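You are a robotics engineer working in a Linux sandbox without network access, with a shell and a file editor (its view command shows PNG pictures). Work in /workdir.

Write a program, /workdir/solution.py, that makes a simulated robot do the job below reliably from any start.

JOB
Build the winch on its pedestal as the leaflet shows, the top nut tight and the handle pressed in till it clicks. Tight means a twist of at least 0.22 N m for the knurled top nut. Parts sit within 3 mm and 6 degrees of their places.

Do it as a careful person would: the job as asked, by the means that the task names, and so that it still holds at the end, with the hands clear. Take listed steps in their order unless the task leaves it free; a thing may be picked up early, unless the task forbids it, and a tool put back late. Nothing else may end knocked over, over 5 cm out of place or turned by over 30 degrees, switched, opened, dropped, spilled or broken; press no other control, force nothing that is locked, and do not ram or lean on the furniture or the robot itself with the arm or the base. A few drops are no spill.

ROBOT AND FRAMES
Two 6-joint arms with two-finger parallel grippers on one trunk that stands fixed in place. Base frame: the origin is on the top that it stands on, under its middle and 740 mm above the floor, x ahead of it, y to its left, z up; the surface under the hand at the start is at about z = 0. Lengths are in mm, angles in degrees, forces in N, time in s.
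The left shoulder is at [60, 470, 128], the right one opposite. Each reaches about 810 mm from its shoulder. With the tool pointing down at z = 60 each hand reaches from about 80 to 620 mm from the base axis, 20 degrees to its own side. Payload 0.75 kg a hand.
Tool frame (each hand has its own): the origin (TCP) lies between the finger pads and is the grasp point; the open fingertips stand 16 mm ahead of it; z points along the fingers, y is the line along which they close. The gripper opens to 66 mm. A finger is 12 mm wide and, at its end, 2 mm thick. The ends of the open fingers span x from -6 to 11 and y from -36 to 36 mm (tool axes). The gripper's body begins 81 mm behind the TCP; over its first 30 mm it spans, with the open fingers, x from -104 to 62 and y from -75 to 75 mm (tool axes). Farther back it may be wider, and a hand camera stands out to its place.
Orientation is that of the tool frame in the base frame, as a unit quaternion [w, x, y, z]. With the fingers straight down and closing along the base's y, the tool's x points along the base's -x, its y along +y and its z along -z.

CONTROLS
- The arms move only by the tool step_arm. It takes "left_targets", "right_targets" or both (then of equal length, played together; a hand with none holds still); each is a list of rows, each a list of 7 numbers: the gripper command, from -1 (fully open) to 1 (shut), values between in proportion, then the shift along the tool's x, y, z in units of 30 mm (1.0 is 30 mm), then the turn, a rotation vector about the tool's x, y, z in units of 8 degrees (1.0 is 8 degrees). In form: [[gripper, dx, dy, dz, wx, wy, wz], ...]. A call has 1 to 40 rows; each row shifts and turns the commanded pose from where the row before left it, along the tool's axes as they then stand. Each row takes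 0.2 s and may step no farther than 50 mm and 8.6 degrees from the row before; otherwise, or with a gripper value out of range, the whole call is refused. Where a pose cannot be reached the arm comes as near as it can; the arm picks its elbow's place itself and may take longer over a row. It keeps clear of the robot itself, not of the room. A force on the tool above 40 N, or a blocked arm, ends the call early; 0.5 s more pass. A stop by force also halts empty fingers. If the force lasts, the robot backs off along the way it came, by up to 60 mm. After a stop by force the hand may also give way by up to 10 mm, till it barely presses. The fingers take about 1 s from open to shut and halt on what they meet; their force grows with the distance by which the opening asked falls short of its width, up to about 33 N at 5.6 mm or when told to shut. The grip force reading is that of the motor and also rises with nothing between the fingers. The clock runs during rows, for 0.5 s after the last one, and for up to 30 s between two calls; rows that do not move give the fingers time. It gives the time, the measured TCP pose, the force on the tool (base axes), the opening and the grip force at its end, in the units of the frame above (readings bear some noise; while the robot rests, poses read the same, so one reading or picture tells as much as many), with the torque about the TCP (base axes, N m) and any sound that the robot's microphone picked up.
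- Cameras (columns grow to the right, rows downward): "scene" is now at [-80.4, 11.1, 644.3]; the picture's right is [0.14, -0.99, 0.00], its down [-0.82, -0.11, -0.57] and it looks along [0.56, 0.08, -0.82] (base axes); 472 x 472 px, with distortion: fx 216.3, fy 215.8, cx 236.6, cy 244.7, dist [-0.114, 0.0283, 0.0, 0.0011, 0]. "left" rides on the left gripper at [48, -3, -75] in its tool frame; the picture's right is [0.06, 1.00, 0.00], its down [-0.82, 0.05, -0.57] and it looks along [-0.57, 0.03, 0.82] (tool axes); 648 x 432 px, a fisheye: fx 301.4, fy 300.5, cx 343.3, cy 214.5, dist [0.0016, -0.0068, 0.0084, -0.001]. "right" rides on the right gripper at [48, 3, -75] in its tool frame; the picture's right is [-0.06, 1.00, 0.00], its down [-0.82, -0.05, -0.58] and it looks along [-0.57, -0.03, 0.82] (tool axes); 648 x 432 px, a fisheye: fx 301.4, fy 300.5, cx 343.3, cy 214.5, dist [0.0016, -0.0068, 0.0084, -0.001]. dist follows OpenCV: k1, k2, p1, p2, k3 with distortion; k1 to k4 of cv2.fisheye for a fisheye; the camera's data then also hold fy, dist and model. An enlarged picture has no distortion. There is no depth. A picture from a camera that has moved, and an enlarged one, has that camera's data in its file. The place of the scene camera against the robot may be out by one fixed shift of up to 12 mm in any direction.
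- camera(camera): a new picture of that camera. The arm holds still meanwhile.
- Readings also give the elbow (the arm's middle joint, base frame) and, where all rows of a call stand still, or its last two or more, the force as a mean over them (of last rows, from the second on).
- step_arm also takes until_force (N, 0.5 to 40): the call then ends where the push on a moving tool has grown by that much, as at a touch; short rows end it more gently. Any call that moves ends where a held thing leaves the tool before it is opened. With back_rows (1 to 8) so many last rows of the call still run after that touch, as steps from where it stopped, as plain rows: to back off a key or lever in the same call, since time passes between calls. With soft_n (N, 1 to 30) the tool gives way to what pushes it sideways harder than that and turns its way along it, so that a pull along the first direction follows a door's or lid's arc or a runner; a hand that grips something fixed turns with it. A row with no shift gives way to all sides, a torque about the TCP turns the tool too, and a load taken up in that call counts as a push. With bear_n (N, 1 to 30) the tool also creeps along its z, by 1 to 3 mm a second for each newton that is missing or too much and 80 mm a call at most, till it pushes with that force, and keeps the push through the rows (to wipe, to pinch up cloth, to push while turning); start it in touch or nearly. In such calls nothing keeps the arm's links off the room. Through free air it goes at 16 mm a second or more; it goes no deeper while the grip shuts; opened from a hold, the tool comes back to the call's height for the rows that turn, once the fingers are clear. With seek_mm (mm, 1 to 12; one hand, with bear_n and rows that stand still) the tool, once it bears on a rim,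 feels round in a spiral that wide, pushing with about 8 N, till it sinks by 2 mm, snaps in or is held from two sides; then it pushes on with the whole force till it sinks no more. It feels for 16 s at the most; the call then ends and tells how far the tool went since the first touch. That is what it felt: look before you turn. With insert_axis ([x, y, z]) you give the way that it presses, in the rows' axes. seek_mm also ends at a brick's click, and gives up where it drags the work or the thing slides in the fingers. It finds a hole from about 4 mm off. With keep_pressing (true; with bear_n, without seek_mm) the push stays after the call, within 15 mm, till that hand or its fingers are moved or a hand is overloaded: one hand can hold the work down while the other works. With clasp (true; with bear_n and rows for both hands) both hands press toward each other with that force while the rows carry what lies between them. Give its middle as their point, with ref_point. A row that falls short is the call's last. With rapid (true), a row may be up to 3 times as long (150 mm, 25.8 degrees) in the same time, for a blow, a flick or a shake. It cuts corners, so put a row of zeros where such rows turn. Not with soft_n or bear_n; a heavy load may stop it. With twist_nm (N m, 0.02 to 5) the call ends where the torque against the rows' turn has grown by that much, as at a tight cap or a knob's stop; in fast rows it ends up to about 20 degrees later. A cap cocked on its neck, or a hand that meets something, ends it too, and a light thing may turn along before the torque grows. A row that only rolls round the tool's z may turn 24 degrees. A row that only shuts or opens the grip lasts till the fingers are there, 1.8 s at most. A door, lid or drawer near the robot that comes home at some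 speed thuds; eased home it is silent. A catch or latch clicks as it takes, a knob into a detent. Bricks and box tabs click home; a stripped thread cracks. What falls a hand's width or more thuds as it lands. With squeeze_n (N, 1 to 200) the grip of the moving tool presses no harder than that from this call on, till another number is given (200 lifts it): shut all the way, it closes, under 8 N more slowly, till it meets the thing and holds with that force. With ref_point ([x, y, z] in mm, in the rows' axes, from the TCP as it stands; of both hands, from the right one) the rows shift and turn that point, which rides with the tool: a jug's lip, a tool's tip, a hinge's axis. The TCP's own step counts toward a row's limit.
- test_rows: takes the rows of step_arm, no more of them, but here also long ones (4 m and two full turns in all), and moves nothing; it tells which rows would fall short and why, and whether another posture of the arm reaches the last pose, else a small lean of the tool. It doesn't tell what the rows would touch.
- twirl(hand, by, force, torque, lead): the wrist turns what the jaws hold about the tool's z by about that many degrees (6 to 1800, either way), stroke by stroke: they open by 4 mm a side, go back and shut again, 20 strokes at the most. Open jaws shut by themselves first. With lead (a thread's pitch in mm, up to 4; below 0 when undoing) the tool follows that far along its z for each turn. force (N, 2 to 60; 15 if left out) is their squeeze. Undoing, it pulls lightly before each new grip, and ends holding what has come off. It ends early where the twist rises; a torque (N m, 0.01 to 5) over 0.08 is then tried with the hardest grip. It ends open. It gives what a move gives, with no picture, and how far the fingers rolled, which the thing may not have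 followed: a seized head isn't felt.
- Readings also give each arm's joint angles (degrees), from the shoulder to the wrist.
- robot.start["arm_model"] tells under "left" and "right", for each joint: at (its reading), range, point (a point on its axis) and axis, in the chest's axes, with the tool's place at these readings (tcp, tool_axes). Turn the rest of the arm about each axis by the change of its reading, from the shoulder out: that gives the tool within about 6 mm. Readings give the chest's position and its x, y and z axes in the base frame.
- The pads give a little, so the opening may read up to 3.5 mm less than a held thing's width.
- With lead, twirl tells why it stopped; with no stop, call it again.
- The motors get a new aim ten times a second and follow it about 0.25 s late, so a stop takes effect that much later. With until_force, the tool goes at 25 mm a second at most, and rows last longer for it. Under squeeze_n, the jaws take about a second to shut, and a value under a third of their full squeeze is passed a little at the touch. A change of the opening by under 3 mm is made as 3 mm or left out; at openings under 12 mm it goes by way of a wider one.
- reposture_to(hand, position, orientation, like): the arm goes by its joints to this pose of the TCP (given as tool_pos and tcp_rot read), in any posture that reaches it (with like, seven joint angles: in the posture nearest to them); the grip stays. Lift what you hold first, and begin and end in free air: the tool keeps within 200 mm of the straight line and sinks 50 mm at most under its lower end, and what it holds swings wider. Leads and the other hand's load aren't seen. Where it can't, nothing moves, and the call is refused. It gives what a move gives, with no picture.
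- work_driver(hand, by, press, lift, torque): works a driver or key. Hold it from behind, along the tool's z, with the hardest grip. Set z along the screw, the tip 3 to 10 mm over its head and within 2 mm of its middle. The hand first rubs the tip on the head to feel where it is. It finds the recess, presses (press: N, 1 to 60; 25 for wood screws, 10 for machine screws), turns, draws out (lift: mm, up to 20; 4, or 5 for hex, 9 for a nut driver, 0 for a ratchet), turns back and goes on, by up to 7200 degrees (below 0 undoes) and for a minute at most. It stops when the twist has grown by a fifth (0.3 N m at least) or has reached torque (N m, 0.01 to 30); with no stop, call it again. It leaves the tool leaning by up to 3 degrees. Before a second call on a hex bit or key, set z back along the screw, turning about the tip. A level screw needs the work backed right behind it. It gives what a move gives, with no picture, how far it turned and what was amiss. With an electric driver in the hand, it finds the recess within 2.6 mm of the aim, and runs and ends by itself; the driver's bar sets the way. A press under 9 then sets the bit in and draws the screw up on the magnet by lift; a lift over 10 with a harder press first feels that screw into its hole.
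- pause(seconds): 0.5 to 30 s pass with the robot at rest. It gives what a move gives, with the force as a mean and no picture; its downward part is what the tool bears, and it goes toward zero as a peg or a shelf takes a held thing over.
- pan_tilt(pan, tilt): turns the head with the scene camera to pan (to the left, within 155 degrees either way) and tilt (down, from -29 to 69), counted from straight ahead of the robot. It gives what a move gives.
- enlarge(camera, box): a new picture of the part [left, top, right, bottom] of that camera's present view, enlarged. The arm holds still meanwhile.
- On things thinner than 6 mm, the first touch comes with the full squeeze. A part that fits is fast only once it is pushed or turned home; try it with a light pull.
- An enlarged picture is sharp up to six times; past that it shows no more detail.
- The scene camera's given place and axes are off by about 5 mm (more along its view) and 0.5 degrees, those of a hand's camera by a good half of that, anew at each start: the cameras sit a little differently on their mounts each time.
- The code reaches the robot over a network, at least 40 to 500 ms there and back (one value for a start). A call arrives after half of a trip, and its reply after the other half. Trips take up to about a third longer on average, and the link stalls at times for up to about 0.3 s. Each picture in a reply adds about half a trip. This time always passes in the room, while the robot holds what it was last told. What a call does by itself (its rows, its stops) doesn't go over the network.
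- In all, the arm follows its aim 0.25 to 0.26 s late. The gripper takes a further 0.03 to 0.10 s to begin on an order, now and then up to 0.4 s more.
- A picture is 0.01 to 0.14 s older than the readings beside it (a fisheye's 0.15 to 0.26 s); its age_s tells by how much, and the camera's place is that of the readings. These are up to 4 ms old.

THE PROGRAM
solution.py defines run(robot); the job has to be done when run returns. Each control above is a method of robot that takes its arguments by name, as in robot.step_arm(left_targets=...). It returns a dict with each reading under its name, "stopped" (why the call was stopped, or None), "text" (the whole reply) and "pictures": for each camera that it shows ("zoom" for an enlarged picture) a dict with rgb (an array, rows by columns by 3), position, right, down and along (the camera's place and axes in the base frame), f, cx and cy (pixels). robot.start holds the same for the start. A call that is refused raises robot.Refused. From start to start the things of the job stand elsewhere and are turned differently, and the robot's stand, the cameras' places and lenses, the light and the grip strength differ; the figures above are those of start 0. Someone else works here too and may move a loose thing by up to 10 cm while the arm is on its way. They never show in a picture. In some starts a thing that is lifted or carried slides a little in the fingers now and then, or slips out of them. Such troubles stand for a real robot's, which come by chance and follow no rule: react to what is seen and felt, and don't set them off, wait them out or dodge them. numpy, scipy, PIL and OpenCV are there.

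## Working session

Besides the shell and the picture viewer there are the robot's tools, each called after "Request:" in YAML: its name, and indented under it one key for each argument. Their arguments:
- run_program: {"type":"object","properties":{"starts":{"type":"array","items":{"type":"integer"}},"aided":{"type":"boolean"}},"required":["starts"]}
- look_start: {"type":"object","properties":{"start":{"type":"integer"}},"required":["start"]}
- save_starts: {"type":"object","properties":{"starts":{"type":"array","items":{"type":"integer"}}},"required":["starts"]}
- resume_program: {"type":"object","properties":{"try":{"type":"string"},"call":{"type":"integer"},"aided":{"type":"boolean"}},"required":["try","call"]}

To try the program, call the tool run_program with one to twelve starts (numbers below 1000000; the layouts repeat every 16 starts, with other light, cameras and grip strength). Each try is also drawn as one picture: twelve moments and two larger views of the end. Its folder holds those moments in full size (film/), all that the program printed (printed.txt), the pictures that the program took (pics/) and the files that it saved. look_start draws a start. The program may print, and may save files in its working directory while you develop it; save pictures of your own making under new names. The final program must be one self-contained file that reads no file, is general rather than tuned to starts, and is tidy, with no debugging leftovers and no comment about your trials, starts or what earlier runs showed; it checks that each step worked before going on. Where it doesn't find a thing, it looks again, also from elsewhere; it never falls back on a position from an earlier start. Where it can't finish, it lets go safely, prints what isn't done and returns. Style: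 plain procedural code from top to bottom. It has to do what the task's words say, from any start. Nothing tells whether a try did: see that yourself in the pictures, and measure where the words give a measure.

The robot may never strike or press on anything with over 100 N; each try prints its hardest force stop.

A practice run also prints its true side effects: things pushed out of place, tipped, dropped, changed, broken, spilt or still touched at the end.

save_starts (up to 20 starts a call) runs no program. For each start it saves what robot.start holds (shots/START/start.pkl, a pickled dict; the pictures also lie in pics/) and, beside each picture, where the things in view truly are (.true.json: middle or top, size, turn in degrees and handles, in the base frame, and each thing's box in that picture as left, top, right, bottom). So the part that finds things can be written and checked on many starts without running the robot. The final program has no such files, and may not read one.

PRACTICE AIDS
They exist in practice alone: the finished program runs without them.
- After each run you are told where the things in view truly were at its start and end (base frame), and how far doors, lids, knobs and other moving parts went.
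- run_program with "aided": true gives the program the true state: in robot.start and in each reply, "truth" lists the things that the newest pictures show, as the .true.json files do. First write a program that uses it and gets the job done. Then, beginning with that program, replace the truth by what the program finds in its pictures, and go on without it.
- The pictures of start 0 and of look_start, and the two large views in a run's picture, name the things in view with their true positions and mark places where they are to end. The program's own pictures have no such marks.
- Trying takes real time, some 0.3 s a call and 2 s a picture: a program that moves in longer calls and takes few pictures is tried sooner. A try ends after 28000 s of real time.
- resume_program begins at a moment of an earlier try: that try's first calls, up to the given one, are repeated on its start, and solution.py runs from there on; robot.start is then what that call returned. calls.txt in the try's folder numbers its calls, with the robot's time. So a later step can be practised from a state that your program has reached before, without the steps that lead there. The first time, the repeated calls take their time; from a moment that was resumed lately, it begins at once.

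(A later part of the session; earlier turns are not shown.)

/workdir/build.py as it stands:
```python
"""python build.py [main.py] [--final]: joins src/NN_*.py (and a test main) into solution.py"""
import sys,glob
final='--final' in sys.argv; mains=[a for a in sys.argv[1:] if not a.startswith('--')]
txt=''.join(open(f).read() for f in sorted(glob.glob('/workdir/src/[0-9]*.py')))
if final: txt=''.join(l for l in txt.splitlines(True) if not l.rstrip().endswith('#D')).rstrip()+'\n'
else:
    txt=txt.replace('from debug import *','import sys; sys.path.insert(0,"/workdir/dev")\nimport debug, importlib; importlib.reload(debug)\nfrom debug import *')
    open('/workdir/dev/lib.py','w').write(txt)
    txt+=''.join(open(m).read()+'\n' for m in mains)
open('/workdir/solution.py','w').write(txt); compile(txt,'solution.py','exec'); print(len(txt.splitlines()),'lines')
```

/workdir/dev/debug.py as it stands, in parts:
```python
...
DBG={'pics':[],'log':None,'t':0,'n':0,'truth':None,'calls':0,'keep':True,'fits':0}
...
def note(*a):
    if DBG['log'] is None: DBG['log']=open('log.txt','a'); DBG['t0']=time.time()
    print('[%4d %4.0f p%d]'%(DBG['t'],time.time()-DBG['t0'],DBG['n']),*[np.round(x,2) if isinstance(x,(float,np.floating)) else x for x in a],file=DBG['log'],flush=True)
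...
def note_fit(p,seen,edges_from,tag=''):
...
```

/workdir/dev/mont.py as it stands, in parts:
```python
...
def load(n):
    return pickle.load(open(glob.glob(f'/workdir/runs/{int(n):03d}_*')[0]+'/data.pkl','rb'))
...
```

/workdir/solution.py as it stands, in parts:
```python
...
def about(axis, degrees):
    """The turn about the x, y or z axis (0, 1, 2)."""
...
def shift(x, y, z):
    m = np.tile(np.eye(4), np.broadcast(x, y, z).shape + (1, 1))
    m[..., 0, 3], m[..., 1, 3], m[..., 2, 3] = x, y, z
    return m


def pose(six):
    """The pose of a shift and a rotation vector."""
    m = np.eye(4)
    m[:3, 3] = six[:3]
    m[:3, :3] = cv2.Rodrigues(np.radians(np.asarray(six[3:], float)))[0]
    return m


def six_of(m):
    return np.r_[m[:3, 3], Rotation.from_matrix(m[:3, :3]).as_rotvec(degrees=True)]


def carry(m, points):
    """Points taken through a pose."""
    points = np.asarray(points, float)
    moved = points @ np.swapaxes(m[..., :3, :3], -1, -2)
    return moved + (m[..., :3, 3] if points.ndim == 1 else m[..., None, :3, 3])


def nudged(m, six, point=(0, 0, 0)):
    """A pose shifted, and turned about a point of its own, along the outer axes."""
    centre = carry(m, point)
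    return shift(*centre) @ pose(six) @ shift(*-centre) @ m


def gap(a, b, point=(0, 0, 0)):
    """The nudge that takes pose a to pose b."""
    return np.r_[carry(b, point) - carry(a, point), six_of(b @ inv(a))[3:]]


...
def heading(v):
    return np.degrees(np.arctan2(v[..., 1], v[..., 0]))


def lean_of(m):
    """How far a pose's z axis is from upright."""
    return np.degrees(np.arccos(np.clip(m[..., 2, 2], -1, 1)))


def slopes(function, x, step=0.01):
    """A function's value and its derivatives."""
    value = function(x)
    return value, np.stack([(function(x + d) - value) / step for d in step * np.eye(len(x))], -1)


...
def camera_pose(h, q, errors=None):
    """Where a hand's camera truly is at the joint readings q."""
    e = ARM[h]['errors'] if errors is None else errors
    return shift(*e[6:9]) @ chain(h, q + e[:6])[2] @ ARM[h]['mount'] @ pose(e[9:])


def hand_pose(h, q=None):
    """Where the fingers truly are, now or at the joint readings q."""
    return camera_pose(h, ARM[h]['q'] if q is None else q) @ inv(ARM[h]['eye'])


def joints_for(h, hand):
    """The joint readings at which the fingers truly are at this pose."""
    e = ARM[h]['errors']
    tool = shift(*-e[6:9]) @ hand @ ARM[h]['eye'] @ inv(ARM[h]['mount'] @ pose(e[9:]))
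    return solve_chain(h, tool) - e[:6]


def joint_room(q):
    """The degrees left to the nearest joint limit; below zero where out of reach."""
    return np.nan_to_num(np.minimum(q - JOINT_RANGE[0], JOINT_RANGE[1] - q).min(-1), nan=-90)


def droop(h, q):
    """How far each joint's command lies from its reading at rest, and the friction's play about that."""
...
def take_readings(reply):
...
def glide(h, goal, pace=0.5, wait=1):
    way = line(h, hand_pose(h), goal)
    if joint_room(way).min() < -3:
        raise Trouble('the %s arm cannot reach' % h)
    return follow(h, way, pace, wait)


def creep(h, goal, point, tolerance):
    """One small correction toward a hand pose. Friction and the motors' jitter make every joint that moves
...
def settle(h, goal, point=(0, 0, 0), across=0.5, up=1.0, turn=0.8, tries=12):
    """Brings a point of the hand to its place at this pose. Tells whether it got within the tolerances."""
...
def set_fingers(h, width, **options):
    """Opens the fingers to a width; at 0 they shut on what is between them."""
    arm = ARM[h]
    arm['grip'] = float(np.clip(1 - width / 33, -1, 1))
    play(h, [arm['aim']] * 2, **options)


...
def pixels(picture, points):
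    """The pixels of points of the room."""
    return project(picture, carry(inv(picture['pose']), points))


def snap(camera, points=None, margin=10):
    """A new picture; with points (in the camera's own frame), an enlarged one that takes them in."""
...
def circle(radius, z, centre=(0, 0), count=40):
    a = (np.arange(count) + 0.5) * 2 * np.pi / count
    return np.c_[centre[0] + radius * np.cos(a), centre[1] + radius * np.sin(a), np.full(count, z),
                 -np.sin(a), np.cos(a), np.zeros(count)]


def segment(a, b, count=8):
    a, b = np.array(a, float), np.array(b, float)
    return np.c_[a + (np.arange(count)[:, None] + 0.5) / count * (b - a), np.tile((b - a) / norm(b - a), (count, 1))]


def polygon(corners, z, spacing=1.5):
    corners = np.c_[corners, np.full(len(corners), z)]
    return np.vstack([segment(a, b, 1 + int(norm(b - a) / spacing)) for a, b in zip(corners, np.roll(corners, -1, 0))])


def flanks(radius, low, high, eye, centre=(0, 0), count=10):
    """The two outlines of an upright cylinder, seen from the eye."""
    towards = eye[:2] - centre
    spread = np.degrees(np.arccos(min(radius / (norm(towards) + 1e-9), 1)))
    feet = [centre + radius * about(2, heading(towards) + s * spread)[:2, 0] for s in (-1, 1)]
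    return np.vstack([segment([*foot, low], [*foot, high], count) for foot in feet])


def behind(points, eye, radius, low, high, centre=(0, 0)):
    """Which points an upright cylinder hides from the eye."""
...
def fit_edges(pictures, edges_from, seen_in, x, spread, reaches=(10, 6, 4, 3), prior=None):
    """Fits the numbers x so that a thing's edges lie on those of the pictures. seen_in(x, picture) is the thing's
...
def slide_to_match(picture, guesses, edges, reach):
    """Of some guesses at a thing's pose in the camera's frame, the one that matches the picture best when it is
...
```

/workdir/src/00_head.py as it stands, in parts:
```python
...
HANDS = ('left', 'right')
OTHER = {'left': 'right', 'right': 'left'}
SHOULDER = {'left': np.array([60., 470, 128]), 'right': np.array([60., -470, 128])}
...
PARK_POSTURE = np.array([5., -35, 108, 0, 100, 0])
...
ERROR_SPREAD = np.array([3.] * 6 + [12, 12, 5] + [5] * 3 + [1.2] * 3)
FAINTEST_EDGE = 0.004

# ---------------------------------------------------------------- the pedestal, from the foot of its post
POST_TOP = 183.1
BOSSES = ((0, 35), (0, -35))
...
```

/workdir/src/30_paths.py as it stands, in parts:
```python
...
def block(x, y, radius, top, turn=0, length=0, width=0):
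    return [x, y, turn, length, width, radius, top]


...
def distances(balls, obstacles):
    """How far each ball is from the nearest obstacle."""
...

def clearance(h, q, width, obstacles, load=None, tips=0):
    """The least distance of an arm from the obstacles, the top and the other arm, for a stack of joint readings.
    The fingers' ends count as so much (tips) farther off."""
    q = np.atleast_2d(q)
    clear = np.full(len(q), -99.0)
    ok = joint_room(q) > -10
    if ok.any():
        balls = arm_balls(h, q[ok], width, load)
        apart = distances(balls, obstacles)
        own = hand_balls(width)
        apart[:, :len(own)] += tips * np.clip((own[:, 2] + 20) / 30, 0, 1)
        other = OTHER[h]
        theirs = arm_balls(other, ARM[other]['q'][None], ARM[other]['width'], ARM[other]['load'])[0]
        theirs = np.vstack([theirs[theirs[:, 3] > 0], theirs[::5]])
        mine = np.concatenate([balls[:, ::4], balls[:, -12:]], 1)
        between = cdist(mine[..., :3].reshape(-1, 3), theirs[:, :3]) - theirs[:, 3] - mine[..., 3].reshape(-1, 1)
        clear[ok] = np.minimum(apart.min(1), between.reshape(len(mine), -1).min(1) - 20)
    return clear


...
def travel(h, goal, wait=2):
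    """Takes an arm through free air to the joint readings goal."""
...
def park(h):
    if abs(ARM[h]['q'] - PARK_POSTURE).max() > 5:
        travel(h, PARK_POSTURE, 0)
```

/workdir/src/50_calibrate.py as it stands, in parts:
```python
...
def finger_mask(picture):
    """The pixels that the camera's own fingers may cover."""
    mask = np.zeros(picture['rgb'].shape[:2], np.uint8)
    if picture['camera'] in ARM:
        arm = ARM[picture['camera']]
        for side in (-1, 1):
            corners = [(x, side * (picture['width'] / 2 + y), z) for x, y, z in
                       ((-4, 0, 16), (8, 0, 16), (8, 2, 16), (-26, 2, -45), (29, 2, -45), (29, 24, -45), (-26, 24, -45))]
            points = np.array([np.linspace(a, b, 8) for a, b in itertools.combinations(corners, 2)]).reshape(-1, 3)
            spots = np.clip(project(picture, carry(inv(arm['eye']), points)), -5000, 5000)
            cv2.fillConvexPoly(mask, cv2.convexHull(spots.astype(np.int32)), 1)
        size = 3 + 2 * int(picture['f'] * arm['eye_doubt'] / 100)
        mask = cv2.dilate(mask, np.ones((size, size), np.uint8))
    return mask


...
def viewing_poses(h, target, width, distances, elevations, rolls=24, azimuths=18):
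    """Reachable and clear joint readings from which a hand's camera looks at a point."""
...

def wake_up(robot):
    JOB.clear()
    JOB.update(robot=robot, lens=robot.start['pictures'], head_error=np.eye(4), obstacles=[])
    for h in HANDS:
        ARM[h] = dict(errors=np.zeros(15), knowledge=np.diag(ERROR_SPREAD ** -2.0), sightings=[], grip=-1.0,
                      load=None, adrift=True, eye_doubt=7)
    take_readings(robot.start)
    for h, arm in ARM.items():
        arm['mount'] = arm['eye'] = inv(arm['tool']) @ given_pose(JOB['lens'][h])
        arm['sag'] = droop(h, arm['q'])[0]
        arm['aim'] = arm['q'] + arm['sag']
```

View /workdir/v/a.png

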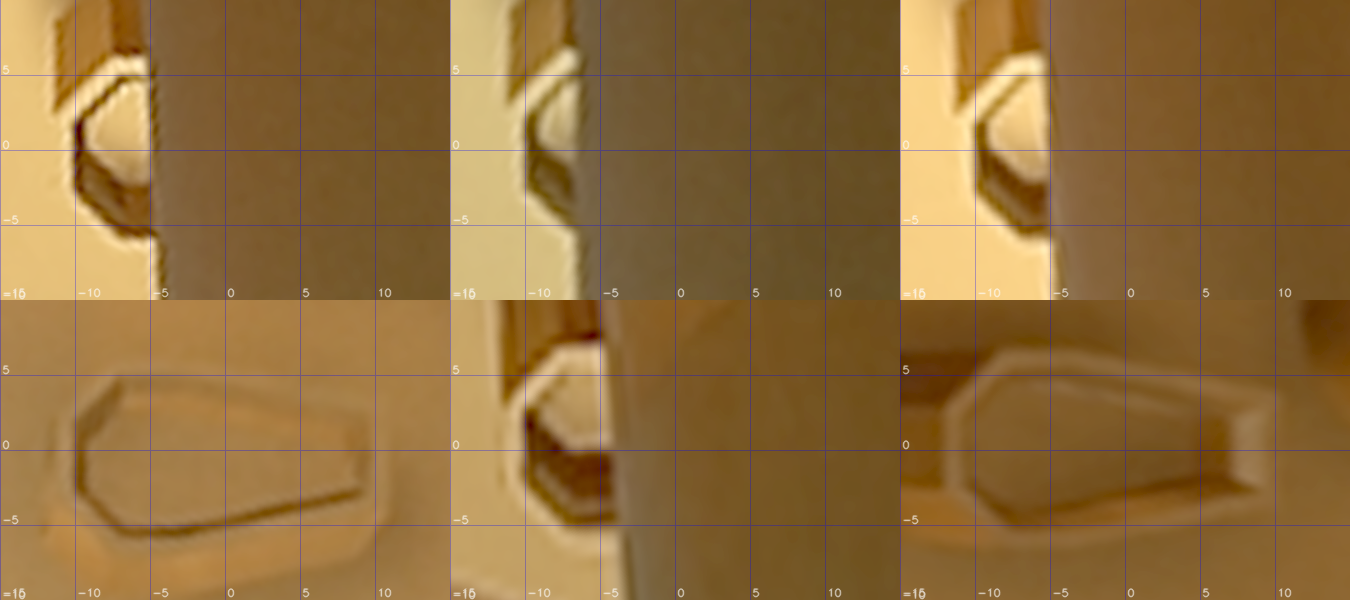

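```bash
cd /workdir/src
python - <<'E'
s=open('00_head.py').read()
i=s.index('# ---------------------------------------------------------------- the pedestal')
s=s[:i]+'''# The gripping face of a finger (x, z in the hand's frame), whose end is at z = 16.
PAD = np.array([(-1.9, 16), (8.1, 16), (13, 0), (-7.6, 0)])

# ---------------------------------------------------------------- the pedestal, from the foot of its post
POST_TOP = 183.1
BOSSES = ((0, 35), (0, -35))
BASE_POCKETS = ((29.9, 22.1, 141), (-29.9, -22.1, -39))
DRUM_POCKETS = ((0, 26, 180), (0, -26, 0))

# ---------------------------------------------------------------- the parts, each from the middle of its foot
# section: the cut (radius, height) through a round part, over its top from the inside to the outside.
# width: across the fingers.  bite: how far the fingers reach down over the top.  leans: of the hand, camera side up.
# turns: the hand's headings against the part, where they matter.
RING_LEANS = (45, 40, 25, 10, 0, -15, -30, -40)
KINDS = {
    'pin': dict(section=[(0, 30), (3, 30), (4, 29), (4, 0)], width=8, bite=10, leans=(35, 40, 30, -30, -40)),
    'gear': dict(section=[(4.25, 0), (4.25, 12), (16, 12), (16, 0)], width=32, bite=8, leans=(35, 40, 30, -30, -40)),
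    'pawl': dict(section=[(0, 14), (8.5, 14), (8.5, 0)], width=17, bite=6.5, leans=(35, 40, 30, -30, -40),
                 turns=(90, -90)),
    'washer': dict(section=[(15.4, 0), (15.4, 5), (25, 5), (25, 0)], width=50, bite=7, leans=RING_LEANS),
    'cage': dict(section=[(15.4, 0), (15.4, 23), (16.4, 24), (20.6, 24), (21, 23.6), (21, 0)], width=42, bite=13,
                 leans=RING_LEANS),
    'spacer': dict(section=[(15.4, 0), (15.4, 9), (16.4, 10), (20.1, 10), (20.5, 9.6), (20.5, 0)], width=41, bite=7.5,
                   leans=RING_LEANS),
    'drum': dict(section=[(21.3, 0), (21.3, 89), (22.35, 90), (39, 90), (39, 86), (31, 83), (28, 79), (28, 48),
                          (58, 31), (60, 26), (60, 0)], width=56, bite=30, leans=(-65, -55)),
    'deep jaw': dict(section=[(15.4, 0), (15.4, 33), (16.4, 34), (21.1, 34), (22, 33), (22, 24), (42, 20), (42, 0)],
                     width=44, bite=8, leans=RING_LEANS[1:]),
    'ring': dict(section=[(22.4, 0), (22.4, 8), (23.4, 9), (27.5, 9), (27.5, 0)], width=55, bite=6.5,
                 leans=RING_LEANS[1:]),
    'flat jaw': dict(section=[(15.4, 0), (15.4, 14), (16.4, 15), (21.1, 15), (22, 14), (22, 7), (42, 4), (42, 0)],
                     width=44, bite=6.5, leans=RING_LEANS[1:]),
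    'feeder': dict(section=[(15.2, 0), (15.2, 8), (16.4, 9), (22.6, 9), (23, 8.6), (23, 0)], width=46, bite=6.5,
                   leans=RING_LEANS[1:], turns=(0, 25, -25, 50, -50, 180, 155, -155, 130, -130)),
    'nut': dict(section=[(15.3, 0), (15.3, 11), (16.4, 12), (25, 12), (25, 0)], width=50, bite=8,
                leans=(0, -8, -15, 15, -25, 25, -40)),
    'spindle': dict(section=[(0, 104), (8.6, 104), (8.6, 121), (9.7, 122), (12, 122), (12.5, 121.5), (12.5, 100), (8, 100),
                             (8, 0)], width=25, bite=18, leans=(0, -20, -40, -60, 20, 40)),
}
PAWL_TOP = [(-8, 1.55), (-6, 3.63), (-2.85, 3.63), (7.25, 1.47)]
PAWL_SIDE = [(-8.5, 1.7), (-6.2, 4), (-2.8, 4), (8.5, 1.6)]
POCKET_RIMS = ([(-10, 2.5), (-6.7, 5.5), (-2.6, 5.5), (10, 2.9)], [(-11.2, 3), (-7.2, 6.7), (-2.5, 6.7), (11.2, 3.8)])

ARM, JOB = {}, {}


class Trouble(Exception):
    """A step did not work."""


'''
open('00_head.py','w').write(s)
s=open('50_calibrate.py').read()
s=s.replace('''def wake_up(robot):''','''def finger_edges(eye, picture):
    half = picture['width'] / 2
    return np.vstack([segment((a[0], s * (half + a[1]), a[2]), (b[0], s * (half + b[1]), b[2]), count)[1:last]
                      for s in (-1, 1) for a, b, count, last in (((8.1, -0.1, 16), (-1.9, -0.1, 15.9), 14, 13),
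                                                                 ((-1.9, -0.1, 15.9), (-18.35, 4.5, -30), 30, 20),
                                                                 ((8.1, 1.5, 16), (15.75, 16, -20), 24, 14))])


def find_fingers(h):
    """Finds the camera's seat on the hand from pictures of the fingers at three openings."""
    arm = ARM[h]
    seen = inv(arm['mount'])
    pictures = []
    for width in (14, 40, 66):
        set_fingers(h, width)
        picture = snap(h, carry(seen, [(0, width / 2 + 10, 20), (0, -width / 2 - 10, 20), (10, 0, -10)]), 15)
        picture['fingers'] = np.zeros(picture['rgb'].shape[:2], np.uint8)
        pictures.append(picture)
    slide = slide_to_match(picture, [seen], finger_edges(None, picture), 45)[1]
    seen = shift(*slide * seen[2, 3] / picture['f'], 0) @ seen
    x, share, _, _ = fit_edges(pictures, finger_edges, lambda x, _: nudged(seen, x), np.zeros(6), [4] * 3 + [0.15] * 3,
                               (20, 14, 9, 6, 4, 3))
    note('fingers', h, six_of(arm['mount'] @ nudged(seen, x)), share)  #D
    for picture in pictures: note_fit(picture, nudged(seen, x), finger_edges)  #D
    if share > 0.7:
        arm['eye'], arm['eye_doubt'] = inv(nudged(seen, x)), 0.8
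    return share > 0.7


def wake_up(robot):''')
s=s.replace("head_error=np.eye(4), obstacles=[])","head_error=np.eye(4), fixtures=[], things=[])")
s=s.replace("((-4, 0, 16), (8, 0, 16), (8, 2, 16), (-26, 2, -45), (29, 2, -45), (29, 24, -45), (-26, 24, -45))","((-1.9, 0, 16), (8.1, 0, 16), (8.1, 1.5, 16), (-24, 6, -45), (22, 6, -45), (22, 26, -45), (-24, 26, -45))")
open('50_calibrate.py','w').write(s)
E
cat > 60_parts.py <<'E'
# ---------------------------------------------------------------- the parts' shapes

def height_of(kind):
    return max(z for _, z in KINDS[kind]['section'])


def radius_of(kind):
    return max(r for r, _ in KINDS[kind]['section'])


def both_sides(half):
    return np.array(half + [(x, -y) for x, y in half[::-1]], float)


def carry_edges(m, edges):
    return np.c_[carry(m, edges[:, :3]), edges[:, 3:6] @ m[:3, :3].T]


def hidden_by(kind, points, eye):
    """Which points the body of a round part hides from the eye, all in the part's frame."""
    shape = KINDS[kind]
    if 'body' not in shape:
        body = np.zeros((1400, 700), np.uint8)
        cut = shape['section'] + [(0, 0)] * (shape['section'][0][0] == 0)
        cv2.fillPoly(body, [np.round(np.array(cut) * 10 + (0, 10)).astype(np.int32)], 1)
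        shape['body'] = cv2.erode(body, np.ones((3, 3), np.uint8))
    ray = eye - points[:, :3]
    steps = points[:, None, :3] + np.geomspace(0.4, 130, 36)[:, None] * (ray / norm(ray, axis=1, keepdims=True))[:, None]
    return shape['body'][np.clip(steps[..., 2] * 10 + 10.5, 0, 1399).astype(int),
                         np.clip(norm(steps[..., :2], axis=2) * 10 + 0.5, 0, 699).astype(int)].any(1)


def part_edges(kind, eye):
    """The edges of a part that can be seen from the eye, in the part's frame."""
    section = KINDS[kind]['section']
    if kind == 'pawl':
        return np.vstack([polygon(both_sides(PAWL_TOP), 14, 0.7), polygon(both_sides(PAWL_SIDE), 13.3, 2.5)])
    if kind == 'gear':
        tooth = np.array([(12.7, -1.8, 0), (16, -0.72, 0), (16, 0.72, 0), (12.7, 1.8, 0)])
        outline = carry(about(2, np.arange(16) * 22.5), tooth).reshape(-1, 3)[:, :2]
        return np.vstack([polygon(outline, 12, 2), circle(4.25, 12)])
    edges = [circle(r, z, count=40 if z > 0 else 20) for r, z in section if r > 0]
    edges += [flanks(r, z1, z0, eye, count=int(2 + (z0 - z1) / 3)) for (r, z0), (r1, z1) in zip(section, section[1:])
              if r == r1 and z0 > z1 + 8]
    edges = np.vstack(edges)
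    edges = edges[~hidden_by(kind, edges, eye)]
    if kind == 'drum':
        edges = np.vstack([edges] + [carry_edges(shift(x, y, 99) @ about(2, turn), polygon(both_sides(rim), 0))
                                     for x, y, turn in DRUM_POCKETS for rim in POCKET_RIMS])
    if kind == 'feeder':
        edges = np.vstack([edges] + [segment((24, s * 8, 4), (49, s * 5.3, 4), 14) for s in (-1, 1)]
                          + [segment((56.5, -5, 8), (56.5, 5, 8), 6)])
    return edges


def part_blocks(kind, at):
    """A part as obstacles."""
    x, y, z = at[:3, 3]
    turn = heading(at[:, 0])
    if lean_of(at) > 30:
        middle = carry(at, (0, 0, height_of(kind) / 2))
        return [block(*middle[:2], radius_of(kind), middle[2] + radius_of(kind), heading(at[:, 2]), height_of(kind) / 2)]
    if kind == 'pawl':
        return [block(x, y, 4, z + 14, turn, 4.5)]
    section = KINDS[kind]['section']
    blocks = [block(x, y, r, z + top) for r, top in section
              if not any(r1 >= r and top1 >= top and (r1, top1) != (r, top) for r1, top1 in section)]
    if kind == 'drum':
        blocks += [block(*carry(at, (px, py, 0))[:2], 6.7, z + 99, turn, 4.5) for px, py, _ in DRUM_POCKETS]
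    if kind == 'feeder':
        blocks.append(block(*carry(at, (38, 0, 0))[:2], 7, z + 9, turn, 13))
    return blocks


def part_balls(kind):
    """Balls that stand for a part in the hand."""
    balls = [(*point[:3], 0) for r, z in KINDS[kind]['section'] for point in circle(r, z, count=4 + int(r / 2))]
    balls += [(0, 0, z, 8) for z in range(8, height_of(kind) - 20, 12)]
    return np.array(balls + [(x, 0, 4, 5) for x in (30, 42, 53)] * (kind == 'feeder'), float)


def all_obstacles(without=None):
    return JOB['fixtures'] + [b for thing in JOB['things'] if thing is not without and thing['state'] != 'held'
                              for b in part_blocks(thing['kind'], thing['pose'])]


def pedestal_blocks():
    at = JOB['pedestal']
    x, y, turn = *at[:2, 3], heading(at[:, 0])
    return ([block(x, y, 3, 20, turn, 77, 82), block(x, y, 62, 25), block(x, y, 18, 50), block(x, y, 15, POST_TOP)]
            + [block(*carry(at, (*boss, 0))[:2], 9, 37.6) for boss in BOSSES]
            + [block(*carry(at, (px, py, 0))[:2], 6.7, 37.5, turn + pt, 4.5) for px, py, pt in BASE_POCKETS])


# ---------------------------------------------------------------- measuring a part

def picture_of(h, kind, at, margin=12):
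    """An enlarged picture of a part that is expected at this pose."""
    r, top = radius_of(kind) + margin, height_of(kind)
    outline = np.vstack([circle(r, top + margin / 2, count=12), circle(r, max(top - 40, -margin / 2), count=12)])
    if kind == 'feeder':
        outline = np.vstack([outline, circle(margin, 5, (55, 0), 6)])
    return snap(h, carry(inv(camera_pose(h, ARM[h]['q'])) @ at, outline[:, :3]), 0)


def measure(pictures, kind, guess, spread, search=0, turns=(0,), pivot=None):
    """A part's pose from pictures, and the share of its edges that were met. spread is how far the guess may be out,
    along and about the part's own axes; search (mm) and turns widen the first look."""
    pivot = (0, 0, height_of(kind)) if pivot is None else pivot
    picture = pictures[-1]
    view = inv(picture['pose'])
    scale = picture['f'] / carry(view @ guess, pivot)[2]

    def edges_at(at):
        def visible(eye, _=None):
            edges = part_edges(kind, eye)
            to_post = inv(JOB['pedestal']) @ at
            return edges[~behind(carry(to_post, edges[:, :3]), carry(to_post, eye), 14.8, 0, POST_TOP)]
        return visible

    def changed(x):
        return start @ shift(*pivot) @ pose(x) @ shift(*-np.array(pivot))
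    start = guess
    if search:
        guesses = [guess @ about(2, turn) for turn in turns]
        edges = edges_at(guess)(carry(inv(guess), picture['pose'][:3, 3]))
        index, slide, _ = slide_to_match(picture, [view @ g for g in guesses], edges, search * scale)
        start = guesses[index]
        effect = slopes(lambda x: pixels(picture, carry(changed(np.r_[x, 0, 0, 0]), pivot)), np.zeros(3))[1] * spread[:3]
        start = changed(np.r_[spread[:3] * (np.linalg.pinv(effect) @ slide), 0, 0, 0])
    x, share, count, told = fit_edges(pictures, edges_at(start), lambda x, p: inv(p['pose']) @ changed(x), np.zeros(6),
                                      np.array(spread) / 4, (9, 6, 4, 3, 3))
    for p in pictures: note_fit(p, inv(p['pose']) @ changed(x), edges_at(start), '%s %.2f' % (kind, share))  #D
    note('measure', kind, gap(guess, changed(x), pivot), share, count)  #D
    return changed(x), share * (count >= 20)


E
cat > 70_plan.py <<'E'
# ---------------------------------------------------------------- choosing grips

def grip_pose(kind, lean, turn):
    """The hand's pose in a part's frame: the camera side toward the heading turn, the fingers leaning that way, and
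    the middle of as much pad as reaches over the part on the part's axis."""
    hand = about(1, -lean) @ about(0, 180)
    if kind == 'drum':
        return about(2, turn) @ shift(0, 0, 66) @ hand @ shift(-3, 0, -7)
    u, v = (w.ravel() for w in np.meshgrid(np.linspace(0, 1, 21), np.linspace(0, 1, 33)))
    pad = np.outer((1 - u) * (1 - v), PAD[0]) + np.outer(u * (1 - v), PAD[1]) + np.outer(u * v, PAD[2]) + np.outer((1 - u) * v, PAD[3])
    pad = carry(hand, np.insert(pad, 1, 0, axis=1))
    lowest, bite = pad[:, 2].min(), KINDS[kind]['bite']
    middle = np.average(pad[:, 0], weights=(pad[:, 2] < lowest + bite) * (1 - v))
    return about(2, turn) @ shift(-middle, 0, height_of(kind) - bite - lowest) @ hand


def opening_for(kind):
    return min(KINDS[kind]['width'] + 11, 66)


def backed_off(kind, hand, distance):
    """A gripping pose drawn back along the way by which the fingers come and go."""
    if kind == 'drum':
        return hand @ shift(0, 0, -1.5 * distance)
    return shift(0, 0, distance) @ hand


def ease(h, hands, width, obstacles):
    """How well an arm does at each row of hand poses: the clearance and the joints' room, or far below zero."""
    q = joints_for(h, hands)
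    room = np.minimum(joint_room(q), (q[..., 2] - 22) / 2).min(1)
    score = np.full(len(q), -99.0)
    ok = np.nan_to_num(room, nan=-1) > 2
    if ok.any():
        clear = clearance(h, q[ok].reshape(-1, 6), width, obstacles, tips=4, alone=True).reshape(ok.sum(), -1).min(1)
        score[ok] = np.where(clear > 4, np.minimum(clear, 12) + 0.25 * np.minimum(room[ok], 20), clear - 50)
    return score


def pick_ease(h, thing, at, grips):
    kind = thing['kind']
    hands = np.stack([backed_off(kind, at @ grips, d) for d in (0, 15, 35)], 1)
    return ease(h, hands, opening_for(kind), all_obstacles(thing))


def place_ease(h, thing, step, hands):
    """How well the hand does from the entry down to these seated poses, and how high it has to let go."""
    kind = thing['kind']
    obstacles = all_obstacles(thing)
    entry = step['rim'] - step['seat'][2, 3]
    score = np.full(len(hands), -99.0)
    release = np.zeros(len(hands))
    for height in step['release']:
        todo = np.flatnonzero(score < 0)
        if len(todo):
            levels = np.r_[np.linspace(height, entry + 14, 2 + int(entry / 30))]
            way = [shift(0, 0, z) @ hands[todo] for z in levels] + [backed_off(kind, shift(0, 0, height) @ hands[todo], 25)]
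            score[todo] = ease(h, np.stack(way, 1), KINDS[kind]['width'] + 6, obstacles)
            release[todo] = height
    return np.where(score > 0, np.maximum(score - 0.2 * release, 0.1), score), release


def place_options(h, thing, step):
    """For each lean and heading of the grip, the best way to put the part in: (score, seat, release)."""
    kind = thing['kind']
    options = {}
    for lean in KINDS[kind]['leans']:
        for turn in KINDS[kind].get('turns', (None,)):
            seats = step['seat'] @ about(2, np.arange(0, 360, 15) if turn is None else np.zeros(1))
            score, release = place_ease(h, thing, step, seats @ grip_pose(kind, lean, turn or 0))
            best = score.argmax()
            if score[best] > 0:
                options[lean, turn] = score[best] - 0.5 * KINDS[kind]['leans'].index(lean), seats[best], release[best]
    return options


def pick_option(h, thing, at, lean, turn):
    """The best way to take a part that lies at this pose with a given grip: (score, its pose turned to suit)."""
    poses = at @ about(2, np.arange(0, 360, 10) if turn is None else np.zeros(1))
    score = pick_ease(h, thing, poses, grip_pose(thing['kind'], lean, turn or 0))
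    return score.max(), poses[score.argmax()]


def direct_plan(thing, at, places):
    """The best way to take a part from this pose and put it in with one and the same grip."""
    best = None
    for h in HANDS:
        for (lean, turn), (score, seat, release) in places[h].items():
            taking, turned = pick_option(h, thing, at, lean, turn)
            if taking > 0 and (best is None or score + taking > best['score']):
                best = dict(score=score + taking, hand=h, lean=lean, turn=turn, at=turned, seat=seat, release=release)
    return best


def relay_plan(thing, places):
    """A way to set a part down where a hand can take it again and put it in."""
    kind = thing['kind']
    grips = []
    for h in HANDS:
        for lean in sorted({*KINDS[kind]['leans'], *(() if kind == 'drum' else (0, -15, 15, -45))}):
            for turn in KINDS[kind].get('turns', (None,)):
                score, turned = pick_option(h, thing, thing['pose'], lean, turn)
                if score > 0:
                    grips.append((score - abs(lean) / 20, h, lean, turn, turned))
    grips = [g for h in HANDS for g in sorted((g for g in grips if g[1] == h), key=lambda g: -g[0])[:4]]
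    spots = np.array([(x, y, 0, 0) for x in range(140, 520, 25) for y in range(-300, 480, 25)], float)
    free = distances(spots + (0, 0, 1e4, 0), [b[:6] + [2e4] for b in all_obstacles(thing)]) - radius_of(kind)
    free = np.where(free > 80, 80, free) - 35 * (kind == 'feeder')
    merit = free - 0.25 * np.max([norm(spots[:, :2] - SHOULDER[h][:2], axis=1) for h in HANDS], 0)
    best, tried = None, []
    for k in np.argsort(-merit):
        if free[k] < 12 or any(norm(spots[k] - other) < 45 for other in tried):
            continue
        tried.append(spots[k])
        for yaw in range(0, 360, 45) if 'turns' in KINDS[kind] else (0,):
            at = shift(*spots[k, :3]) @ about(2, yaw)
            onward = direct_plan(thing, at, places)
            for score, h, lean, turn, turned in grips if onward else ():
                setting, seat = pick_option(h, thing, at, lean, turn)
                total = score + setting + onward['score']
                if setting > 0 and (best is None or total > best['score']):
                    best = dict(score=total, hand=h, lean=lean, turn=turn, at=turned, seat=seat, relay=True)
        if len(tried) >= (4 if best else 25):
            break
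    return best


E
python - <<'E'
s=open('/workdir/src/30_paths.py').read()
s=s.replace("def clearance(h, q, width, obstacles, load=None, tips=0):","def clearance(h, q, width, obstacles, load=None, tips=0, alone=False):")
s=s.replace("""        other = OTHER[h]
        theirs""","""        clear[ok] = apart.min(1)
    if ok.any() and not alone:
        other = OTHER[h]
        theirs""")
s=s.replace("np.minimum(apart.min(1), between","np.minimum(clear[ok], between")
open('/workdir/src/30_paths.py','w').write(s)
E
cat > 80_handle.py <<'E'
# ---------------------------------------------------------------- taking and putting

def face(h, point, distances=(150, 190), elevations=(85, 70, 55), near=None):
    """Takes a hand to where its camera looks at a point from close by, in a posture like the one given."""
    options = viewing_poses(h, point, ARM[h]['width'], distances, elevations)
    if not len(options):
        raise Trouble('the %s camera cannot get a look' % h)
    eyes = camera_pose(h, options)[:, :3, 3] - point
    steep = eyes[:, 2] / norm(eyes, axis=1)
    near = ARM[h]['q'] if near is None else near
    travel(h, options[(abs(options - near).max(1) / 100 - 3 * steep + norm(eyes, axis=1) / 200).argmin()])


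def examine(h, thing, search):
    """Measures a loose part from where the hand is. Tells whether it is there."""
    kind = thing['kind']
    turns = {'pawl': range(0, 360, 8), 'feeder': range(0, 360, 4), 'gear': np.arange(0, 22.5, 2.5),
             'drum': range(0, 180, 3)}.get(kind, (0,)) if search > 5 or kind in ('gear', 'drum') else (0,)
    picture = picture_of(h, kind, thing['pose'], search + 4)
    yaw = 8 if kind in ('pawl', 'feeder', 'gear', 'drum') else 0.01
    found, share = measure([picture], kind, thing['pose'], np.array([search, search, 0.6, 0.01, 0.01, yaw]), search, turns)
    if share > 0.5:
        thing['pose'] = found
    return share > 0.5


def held_pose(h):
    return hand_pose(h) @ ARM[h]['holds']


def hold(h, thing, holds):
    """Notes what a hand holds, and its pose in the hand's frame."""
    balls = part_balls(thing['kind'])
    ARM[h].update(holds=holds, load=np.c_[carry(holds, balls[:, :3]), balls[:, 3]])
    thing['state'] = 'held'


def take(h, thing, plan):
    kind = thing['kind']
    grip = grip_pose(kind, plan['lean'], plan['turn'] or 0)

    def goal():
        turned = heading(plan['at'][:, 0]) - heading(thing['pose'][:, 0]) if plan['turn'] is None else 0
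        return thing['pose'] @ about(2, turned) @ grip
    park(OTHER[h])
    ARM[h]['grip'] = -1.0
    face(h, carry(thing['pose'], (0, 0, height_of(kind))), near=joints_for(h, goal()))
    if not examine(h, thing, 10):
        raise Trouble('the %s is not where it was' % kind)
    set_fingers(h, opening_for(kind))
    travel(h, joints_for(h, backed_off(kind, goal(), 30)))
    if not examine(h, thing, 3):
        raise Trouble('the %s is not where it was' % kind)
    glide(h, backed_off(kind, goal(), KINDS[kind]['bite'] + 5))
    settle(h, backed_off(kind, goal(), KINDS[kind]['bite'] + 4), (3, 0, 14), 1.5, 2, tries=3)
    glide(h, backed_off(kind, goal(), 1.5))
    settle(h, goal(), (3, 0, 14), 0.7, 0.7, 1.0)
    note('at grip', *DBG['settle'])  #D
    set_fingers(h, 0)
    holds = inv(hand_pose(h)) @ thing['pose']
    holds = shift(0, -carry(holds, (0, 0, height_of(kind)))[1], 0) @ holds
    if plan['turn'] is None:
        holds = holds @ about(2, heading((inv(holds) @ inv(grip))[:, 0]))
    note('gripped', kind, ARM[h]['width'], ARM[h]['reply'][h + '_finger_force'], six_of(grip @ holds))  #D
    hold(h, thing, holds)
    glide(h, shift(0, 0, plan.get('lift', 25)) @ hand_pose(h), 0.3)
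    note('lifted', ARM[h]['width'])  #D


def check_hold(h, thing):
    """Measures where a part sits in the fingers now."""
    kind = thing['kind']
    guess = held_pose(h)
    picture = picture_of(h, kind, guess, 6)
    yaw = 3 if kind in ('pawl', 'feeder', 'gear', 'drum') else 0.01
    found, share = measure([picture], kind, held_pose(h), np.array([3, 3, 1.5, 2, 2, yaw]), 3,
                           np.arange(-10, 12, 2.5) if kind == 'gear' else (0,))
    if share > 0.4:
        hold(h, thing, inv(picture['pose'] @ inv(ARM[h]['eye'])) @ found)
    return share


def let_go(h, thing, at, extra=8):
    set_fingers(h, min(KINDS[thing['kind']]['width'] + extra, 66))
    thing.update(pose=at, state='loose')
    ARM[h]['load'] = None
    ARM[h]['sag'] = droop(h, ARM[h]['q'])[0]


def press_down(h, goal, point, tries=4):
    """Lowers the hand toward a pose, pushing no more than lightly. Returns how far short it stays."""
    arm = ARM[h]
    free = arm['sag'].copy()
    rate = slopes(lambda q: carry(hand_pose(h, q), point), arm['q'])[1]
    for attempt in range(tries):
        short = carry(hand_pose(h), point)[2] - carry(goal, point)[2]
        if short < 0.8:
            break
        creep(h, shift(0, 0, max(short - 3, 0)) @ goal, point, np.array([0.5, 0.5, 0.7, 0.8, 0.8, 0.8]))
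        wound = rate @ (arm['sag'] - free)
        arm['sag'] = free + (arm['sag'] - free) * min(1, 2.5 / (norm(wound) + 1e-9))
        note('  press', gap(goal, hand_pose(h), point), wound, ARM[h]['reply'][h + '_force'])  #D
    short = carry(hand_pose(h), point)[2] - carry(goal, point)[2]
    if short > 1.5:
        arm['sag'] = free
    return short


def put_in(h, thing, step, plan):
    arm = ARM[h]
    seat = plan['seat']
    entry = step['rim'] - seat[2, 3]

    def hand_at(height, aside=(0, 0)):
        return shift(*aside, height) @ seat @ inv(arm['holds'])
    travel(h, joints_for(h, hand_at(entry + 14)))
    check_hold(h, thing)
    foot = arm['holds'][:3, 3]
    depth = max(entry - 5, plan['release'])
    for aside in SEARCH_PATTERN:
        glide(h, hand_at(entry + 3, aside), 0.3, 0)
        settle(h, hand_at(entry + 2, aside), foot, 0.4, 1.0, 0.7)
        note('over', *DBG['settle'])  #D
        picture_of(h, thing['kind'], held_pose(h), 15)  #D
        if press_down(h, hand_at(depth, aside), foot, 6) < 1.5:
            break
    else:
        raise Trouble('the %s does not go in' % thing['kind'])
    if depth > plan['release'] + 1:
        glide(h, hand_at(plan['release'] + 2, aside), 0.15)
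        note('slid', press_down(h, hand_at(plan['release'], aside), foot))
    let_go(h, thing, seat)
    thing['state'] = 'built'
    glide(h, backed_off(thing['kind'], hand_pose(h), 30), 0.3)


def set_down(h, thing, plan):
    arm = ARM[h]
    goal = plan['seat'] @ inv(arm['holds'])
    travel(h, joints_for(h, shift(0, 0, 15) @ goal))
    check_hold(h, thing)
    goal = plan['seat'] @ inv(arm['holds'])
    settle(h, shift(0, 0, 5) @ goal, arm['holds'][:3, 3], 3, 1.5, 1, 5)
    press_down(h, shift(0, 0, -1) @ goal, arm['holds'][:3, 3])
    at = held_pose(h)
    let_go(h, thing, shift(at[0, 3], at[1, 3], 0) @ about(2, heading(at[:, 0])), 11)
    glide(h, backed_off(thing['kind'], hand_pose(h), 30), 0.3)


def fit_part(step):
    kind = step['kind']
    loose = [t for t in JOB['things'] if t['kind'] == kind and t['state'] == 'loose']
    for attempt in range(3):
        places = {h: place_options(h, loose[0], step) for h in HANDS}
        plans = [(direct_plan(thing, thing['pose'], places), thing) for thing in loose]
        if not any(plan for plan, _ in plans):
            plans = [(relay_plan(thing, places), thing) for thing in loose[:1]]
        if not any(plan for plan, _ in plans):
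            raise Trouble('no way to bring the %s in' % kind)
        plan, thing = max((p for p in plans if p[0]), key=lambda p: p[0]['score'])
        note('PLAN', kind, thing['pose'][:3, 3], {k: v for k, v in plan.items() if k not in ('at', 'seat')}, heading(plan['at'][:, 0]), heading(plan['seat'][:, 0]))  #D
        take(plan['hand'], thing, plan)
        if 'relay' not in plan:
            put_in(plan['hand'], thing, step, plan)
            return plan['hand'], thing
        set_down(plan['hand'], thing, plan)


E
python - <<'E'
s=open('/workdir/src/00_head.py').read()
s=s.replace("FAINTEST_EDGE = 0.004\n","FAINTEST_EDGE = 0.004\nSEARCH_PATTERN = [(0, 0)] * 2 + [(r * np.cos(a), r * np.sin(a)) for r, n in ((1.3, 6), (2.6, 10))\n                                 for a in np.arange(n) * 2 * np.pi / n]\n")
open('/workdir/src/00_head.py','w').write(s)
E
cat > /workdir/t/aid.py <<'E'
NAMES={'gear pin':'pin','drum washer':'washer','roller cage':'cage','stripper ring':'ring','feeder arm':'feeder','knurled top nut':'nut'}
def truth_pedestal(robot):
    tr={t['name']:t for t in robot.start['truth']}
    ped=np.round((np.array(tr['drum washer']['centre'])+[-115,304,0]-[330,0,0])/50)*50+[330,0,0]
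    JOB['pedestal']=shift(ped[0],ped[1],0); x,y=ped[:2]
    JOB['fixtures']=pedestal_blocks()+[block(x+335,y+6,5,270,0,95,215),block(-40,0,60,700),block(300,0,5,120,0,600,800)]
    return ped
def truth_things(truth):
    JOB['things']=[]
    for t in truth:
        k=NAMES.get(t['name'],t['name'])
        if k in KINDS:
            M=shift(t['centre'][0],t['centre'][1],t['foot_top_z'][0])@about(2,t['yaw'])
            if k=='feeder': M=M@about(2,-90)@shift(-17,0,0)
            JOB['things'].append(dict(kind=k,pose=M,state='loose'))
        elif 'handle' in k: JOB['fixtures'].append(block(*t['centre'][:2],18,t['foot_top_z'][1],t['yaw'],100))
    x,y=JOB['pedestal'][:2,3]+(115,-304)
    JOB['fixtures']+=[block(x,y+114,1,17,0,27,69),block(x,y,1,6,0,27,45),block(x,y+13,1,12,0,27,3),block(x,y-10,1,12,0,27,3),block(x,y+159,16,40)]
def show_truth(robot,h,names):
    T=robot.camera(camera=h).get('truth')
    for t in T:
        if NAMES.get(t['name'],t['name']) in names and norm(np.array(t['centre'][:2])-JOB['pedestal'][:2,3])<130: note('TRUTH',t['name'],np.array(t['centre'])-JOB['pedestal'][:3,3],t['yaw'],t['tilt'],t['foot_top_z'])
def save_state(name='state.pkl'):
    pickle.dump(({h:dict(ARM[h],reply=None) for h in HANDS},{k:v for k,v in JOB.items() if k!='robot'},DBG['calls']),open(name,'wb'))
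def load_state(robot,path):
    A,J,_=pickle.load(open(path,'rb')); JOB.update(J,robot=robot)
    for h in HANDS: ARM[h]=A[h]
    if 'left_tool_pos' in robot.start: take_readings(robot.start)
E
cat > /workdir/t/m2.py <<'E'
def steps():
    P=JOB['pedestal']; S=[]
    S+=[dict(kind='pin',seat=P@shift(*b,25),rim=37.6,release=(1,)) for b in BOSSES]
    S+=[dict(kind='gear',seat=P@shift(*b,37.6),rim=55,release=(1,)) for b in BOSSES]
    S+=[dict(kind='pawl',seat=P@shift(x,y,27)@about(2,t),rim=37.5,release=(4.5,)) for x,y,t in BASE_POCKETS]
    S+=[dict(kind=k,seat=P@shift(0,0,z),rim=POST_TOP,release=(2,10,20,35,50)) for k,z in (('washer',50),('cage',55),('spacer',79),('cage',89))]
    S+=[dict(kind='drum',seat=P@shift(0,0,26),rim=POST_TOP,release=(2,))]
    return S
def run(robot):
    wake_up(robot); ped=truth_pedestal(robot)
    for h in HANDS: park(h)
    A=pickle.load(open('/workdir/runs/012_start2/arms.pkl','rb'))
    for h in HANDS:
        find_fingers(h); ARM[h].update({k:A[h][k] for k in('errors','knowledge','sightings')})
    tr={}
    for p in pickle.load(open('/workdir/runs/007_start2/data.pkl','rb'))['pics']:
        for t in p['truth'] or []: tr[(t['name'],tuple(t['centre']))]=t
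    JOB['fixtures'].pop(); truth_things(tr.values())
    for i,step in enumerate(steps()):
        save_state('state%d.pkl'%i)
        h,thing=fit_part(step); show_truth(robot,h,[step['kind']])
        picture_of(h,step['kind'],step['seat'],20)
    save_state()
E
cd /workdir; python build.py t/aid.py t/m2.py; cat > dev/fake.py <<'E'
"""a crude stand-in for the robot (no pictures), to shake out planner bugs"""
import pickle,sys,os,numpy as np
os.makedirs('/tmp/fk',exist_ok=True); os.chdir('/tmp/fk')
if os.path.exists('log.txt'): os.remove('log.txt')
G={'__name__':'sol'}; exec(compile(open('/workdir/solution.py').read(),'solution.py','exec'),G); globals().update({k:v for k,v in G.items() if k!='__name__'})
class Robot:
    def __init__(s,n): s.start=pickle.load(open(f'/workdir/shots/{n}/start.pkl','rb'))
E
cd dev; cat > /tmp/a.py <<'E'
import sys,time; sys.path.insert(0,'/workdir/dev')
from fake import *
import json
robot=Robot(2); robot.start['truth']=json.load(open('/workdir/shots/2/pics/000_scene.true.json'))['things']
wake_up(robot); truth_pedestal(robot)
tr={}
for p in pickle.load(open('/workdir/runs/007_start2/data.pkl','rb'))['pics']:
    for t in p['truth'] or []: tr[(t['name'],tuple(t['centre']))]=t
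JOB['fixtures'].pop(); truth_things(tr.values())
for h in HANDS: ARM[h]['q']=PARK_POSTURE
for step in steps():
    t0=time.time(); loose=[t for t in JOB['things'] if t['kind']==step['kind'] and t['state']=='loose']
    places={h:place_options(h,loose[0],step) for h in HANDS}
    print(step['kind'],{h:{k:(round(float(v[0]),1),int(heading(v[1][:,0])),int(v[2])) for k,v in places[h].items()} for h in HANDS})
    plans=[(direct_plan(t,t['pose'],places),t) for t in loose]
    if not any(p for p,_ in plans): plans=[(relay_plan(loose[0],places),loose[0])]
    if not plans[0][0] and len(plans)==1: print('NONE'); continue
    plan,t=max((p for p in plans if p[0]),key=lambda p:p[0]['score']); print('    ',t['pose'][:2,3],{k:v for k,v in plan.items() if k not in('at','seat')},plan['seat'][:3,3],round(time.time()-t0,1))
    t.update(pose=step['seat'],state='built')
E
python /tmp/a.py | sed 's/np.float64//g'
```

```text
1310 lines
pin {'left': {(35, None): (16.0, -105, 1), (40, None): (15.4, -105, 1), (30, None): (15.2, -105, 1), (-40, None): (14.6, 75, 1)}, 'right': {(35, None): (11.5, -30, 1), (40, None): (13.0, -30, 1), (30, None): (10.6, -45, 1), (-40, None): (7.7, 135, 1)}}
     [ 319. -367.] {'score': (30.030175920141737), 'hand': 'right', 'lean': 40, 'turn': None, 'release': (1.0)} [330. -15.  25.] 0.2
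pin {'left': {}, 'right': {(35, None): (16.0, 105, 1), (40, None): (15.4, 90, 1), (30, None): (15.2, 105, 1), (-40, None): (14.6, -90, 1)}}
     [545.  47.] {'score': (26.372294431441198), 'hand': 'right', 'lean': 35, 'turn': None, 'release': (1.0)} [330. -85.  25.] 0.1
gear {'left': {(35, None): (13.2, -105, 1), (40, None): (12.3, -105, 1), (30, None): (12.6, -105, 1), (-40, None): (13.8, 90, 1)}, 'right': {(-40, None): (4.3, 135, 1)}}
     [ 540. -288.] {'score': (16.748252654605867), 'hand': 'right', 'lean': -40, 'turn': None, 'release': (1.0)} [330.  -15.   37.6] 0.1
gear {'left': {}, 'right': {(35, None): (16.8, 105, 1), (40, None): (16.3, 105, 1), (30, None): (15.8, 105, 1), (-40, None): (14.8, -75, 1)}}
     [ 507. -121.] {'score': (28.595489483662693), 'hand': 'right', 'lean': 35, 'turn': None, 'release': (1.0)} [330.  -85.   37.6] 0.1
pawl {'left': {(35, 90): (8.0, 141, 4), (40, 90): (7.5, 141, 4), (30, 90): (6.9, 141, 4), (-40, -90): (6.3, 141, 4)}, 'right': {}}
     [ 250. -204.] {'score': (20.575224692725048), 'hand': 'left', 'lean': -40, 'turn': -90, 'release': (4.5)} [359.9 -27.9  27. ] 0.1
pawl {'left': {}, 'right': {(35, 90): (4.5, -39, 4), (30, 90): (5.5, -39, 4)}}
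     [ 272. -248.] {'score': (20.947011826073883), 'hand': 'right', 'lean': 30, 'turn': 90, 'release': (4.5)} [300.1 -72.1  27. ] 0.1
washer {'left': {(45, None): (10.3, -105, 2), (40, None): (6.5, -105, 50), (25, None): (-0.9, -105, 50), (-30, None): (4.4, 119, 10), (-40, None): (11.2, 90, 10)}, 'right': {(45, None): (10.3, 119, 2), (40, None): (6.5, 0, 50), (25, None): (-0.9, 0, 50), (-30, None): (4.4, 165, 10), (-40, None): (11.2, -45, 10)}}
     [ 445. -354.] {'score': (24.195176442342103), 'hand': 'right', 'lean': -40, 'turn': None, 'release': (10.0)} [330. -50.  50.] 0.7
cage {'left': {(45, None): (10.7, -30, 2), (40, None): (5.2, -90, 20), (25, None): (3.0, -45, 20), (-30, None): (7.5, 119, 2), (-40, None): (10.8, 150, 2)}, 'right': {(45, None): (10.7, 105, 2), (40, None): (5.2, 119, 20), (25, None): (4.5, 29, 20), (10, None): (2.5, 29, 50), (0, None): (0.0, 29, 50), (-15, None): (-0.3, -149, 35), (-30, None): (7.9, -90, 2), (-40, None): (10.8, -75, 2)}}
     [ 139. -280.] {'score': (27.826448858610625), 'hand': 'right', 'lean': -40, 'turn': None, 'release': (2.0)} [330. -50.  55.] 0.6
spacer {'left': {(45, None): (10.4, -30, 2), (40, None): (12.1, -90, 10), (25, None): (5.6, -45, 10), (-30, None): (7.9, 119, 2), (-40, None): (10.0, 90, 2)}, 'right': {(45, None): (10.4, 105, 2), (40, None): (12.1, 135, 10), (25, None): (6.7, 14, 10), (10, None): (5.1, 29, 35), (0, None): (1.7, 29, 20), (-15, None): (3.2, -165, 20), (-30, None): (8.0, -59, 2), (-40, None): (10.0, -45, 2)}}
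     [ 267. -442.] {'score': (22.23792373456326), 'hand': 'right', 'lean': 40, 'turn': None, 'release': (10.0)} [330. -50.  79.] 0.3
cage {'left': {(45, None): (15.2, -90, 2), (40, None): (14.2, -90, 2), (25, None): (9.4, -45, 2), (-30, None): (10.2, 119, 2), (-40, None): (10.8, 150, 2)}, 'right': {(45, None): (15.2, 105, 2), (40, None): (14.2, 90, 2), (25, None): (10.9, 90, 2), (10, None): (7.4, 29, 2), (0, None): (5.5, 29, 2), (-15, None): (7.1, -149, 2), (-30, None): (10.6, -105, 2), (-40, None): (10.8, -90, 2)}}
     [441.  31.] {'score': (27.234877086448975), 'hand': 'left', 'lean': -30, 'turn': None, 'release': (2.0)} [330. -50.  89.] 0.3
drum {'left': {(-65, None): (16.6, 75, 2), (-55, None): (16.1, 75, 2)}, 'right': {(-65, None): (16.6, 165, 2), (-55, None): (16.1, 165, 2)}}
     [299. 147.] {'score': (33.6), 'hand': 'left', 'lean': -65, 'turn': None, 'release': (2.0)} [330. -50.  26.] 0.1
```

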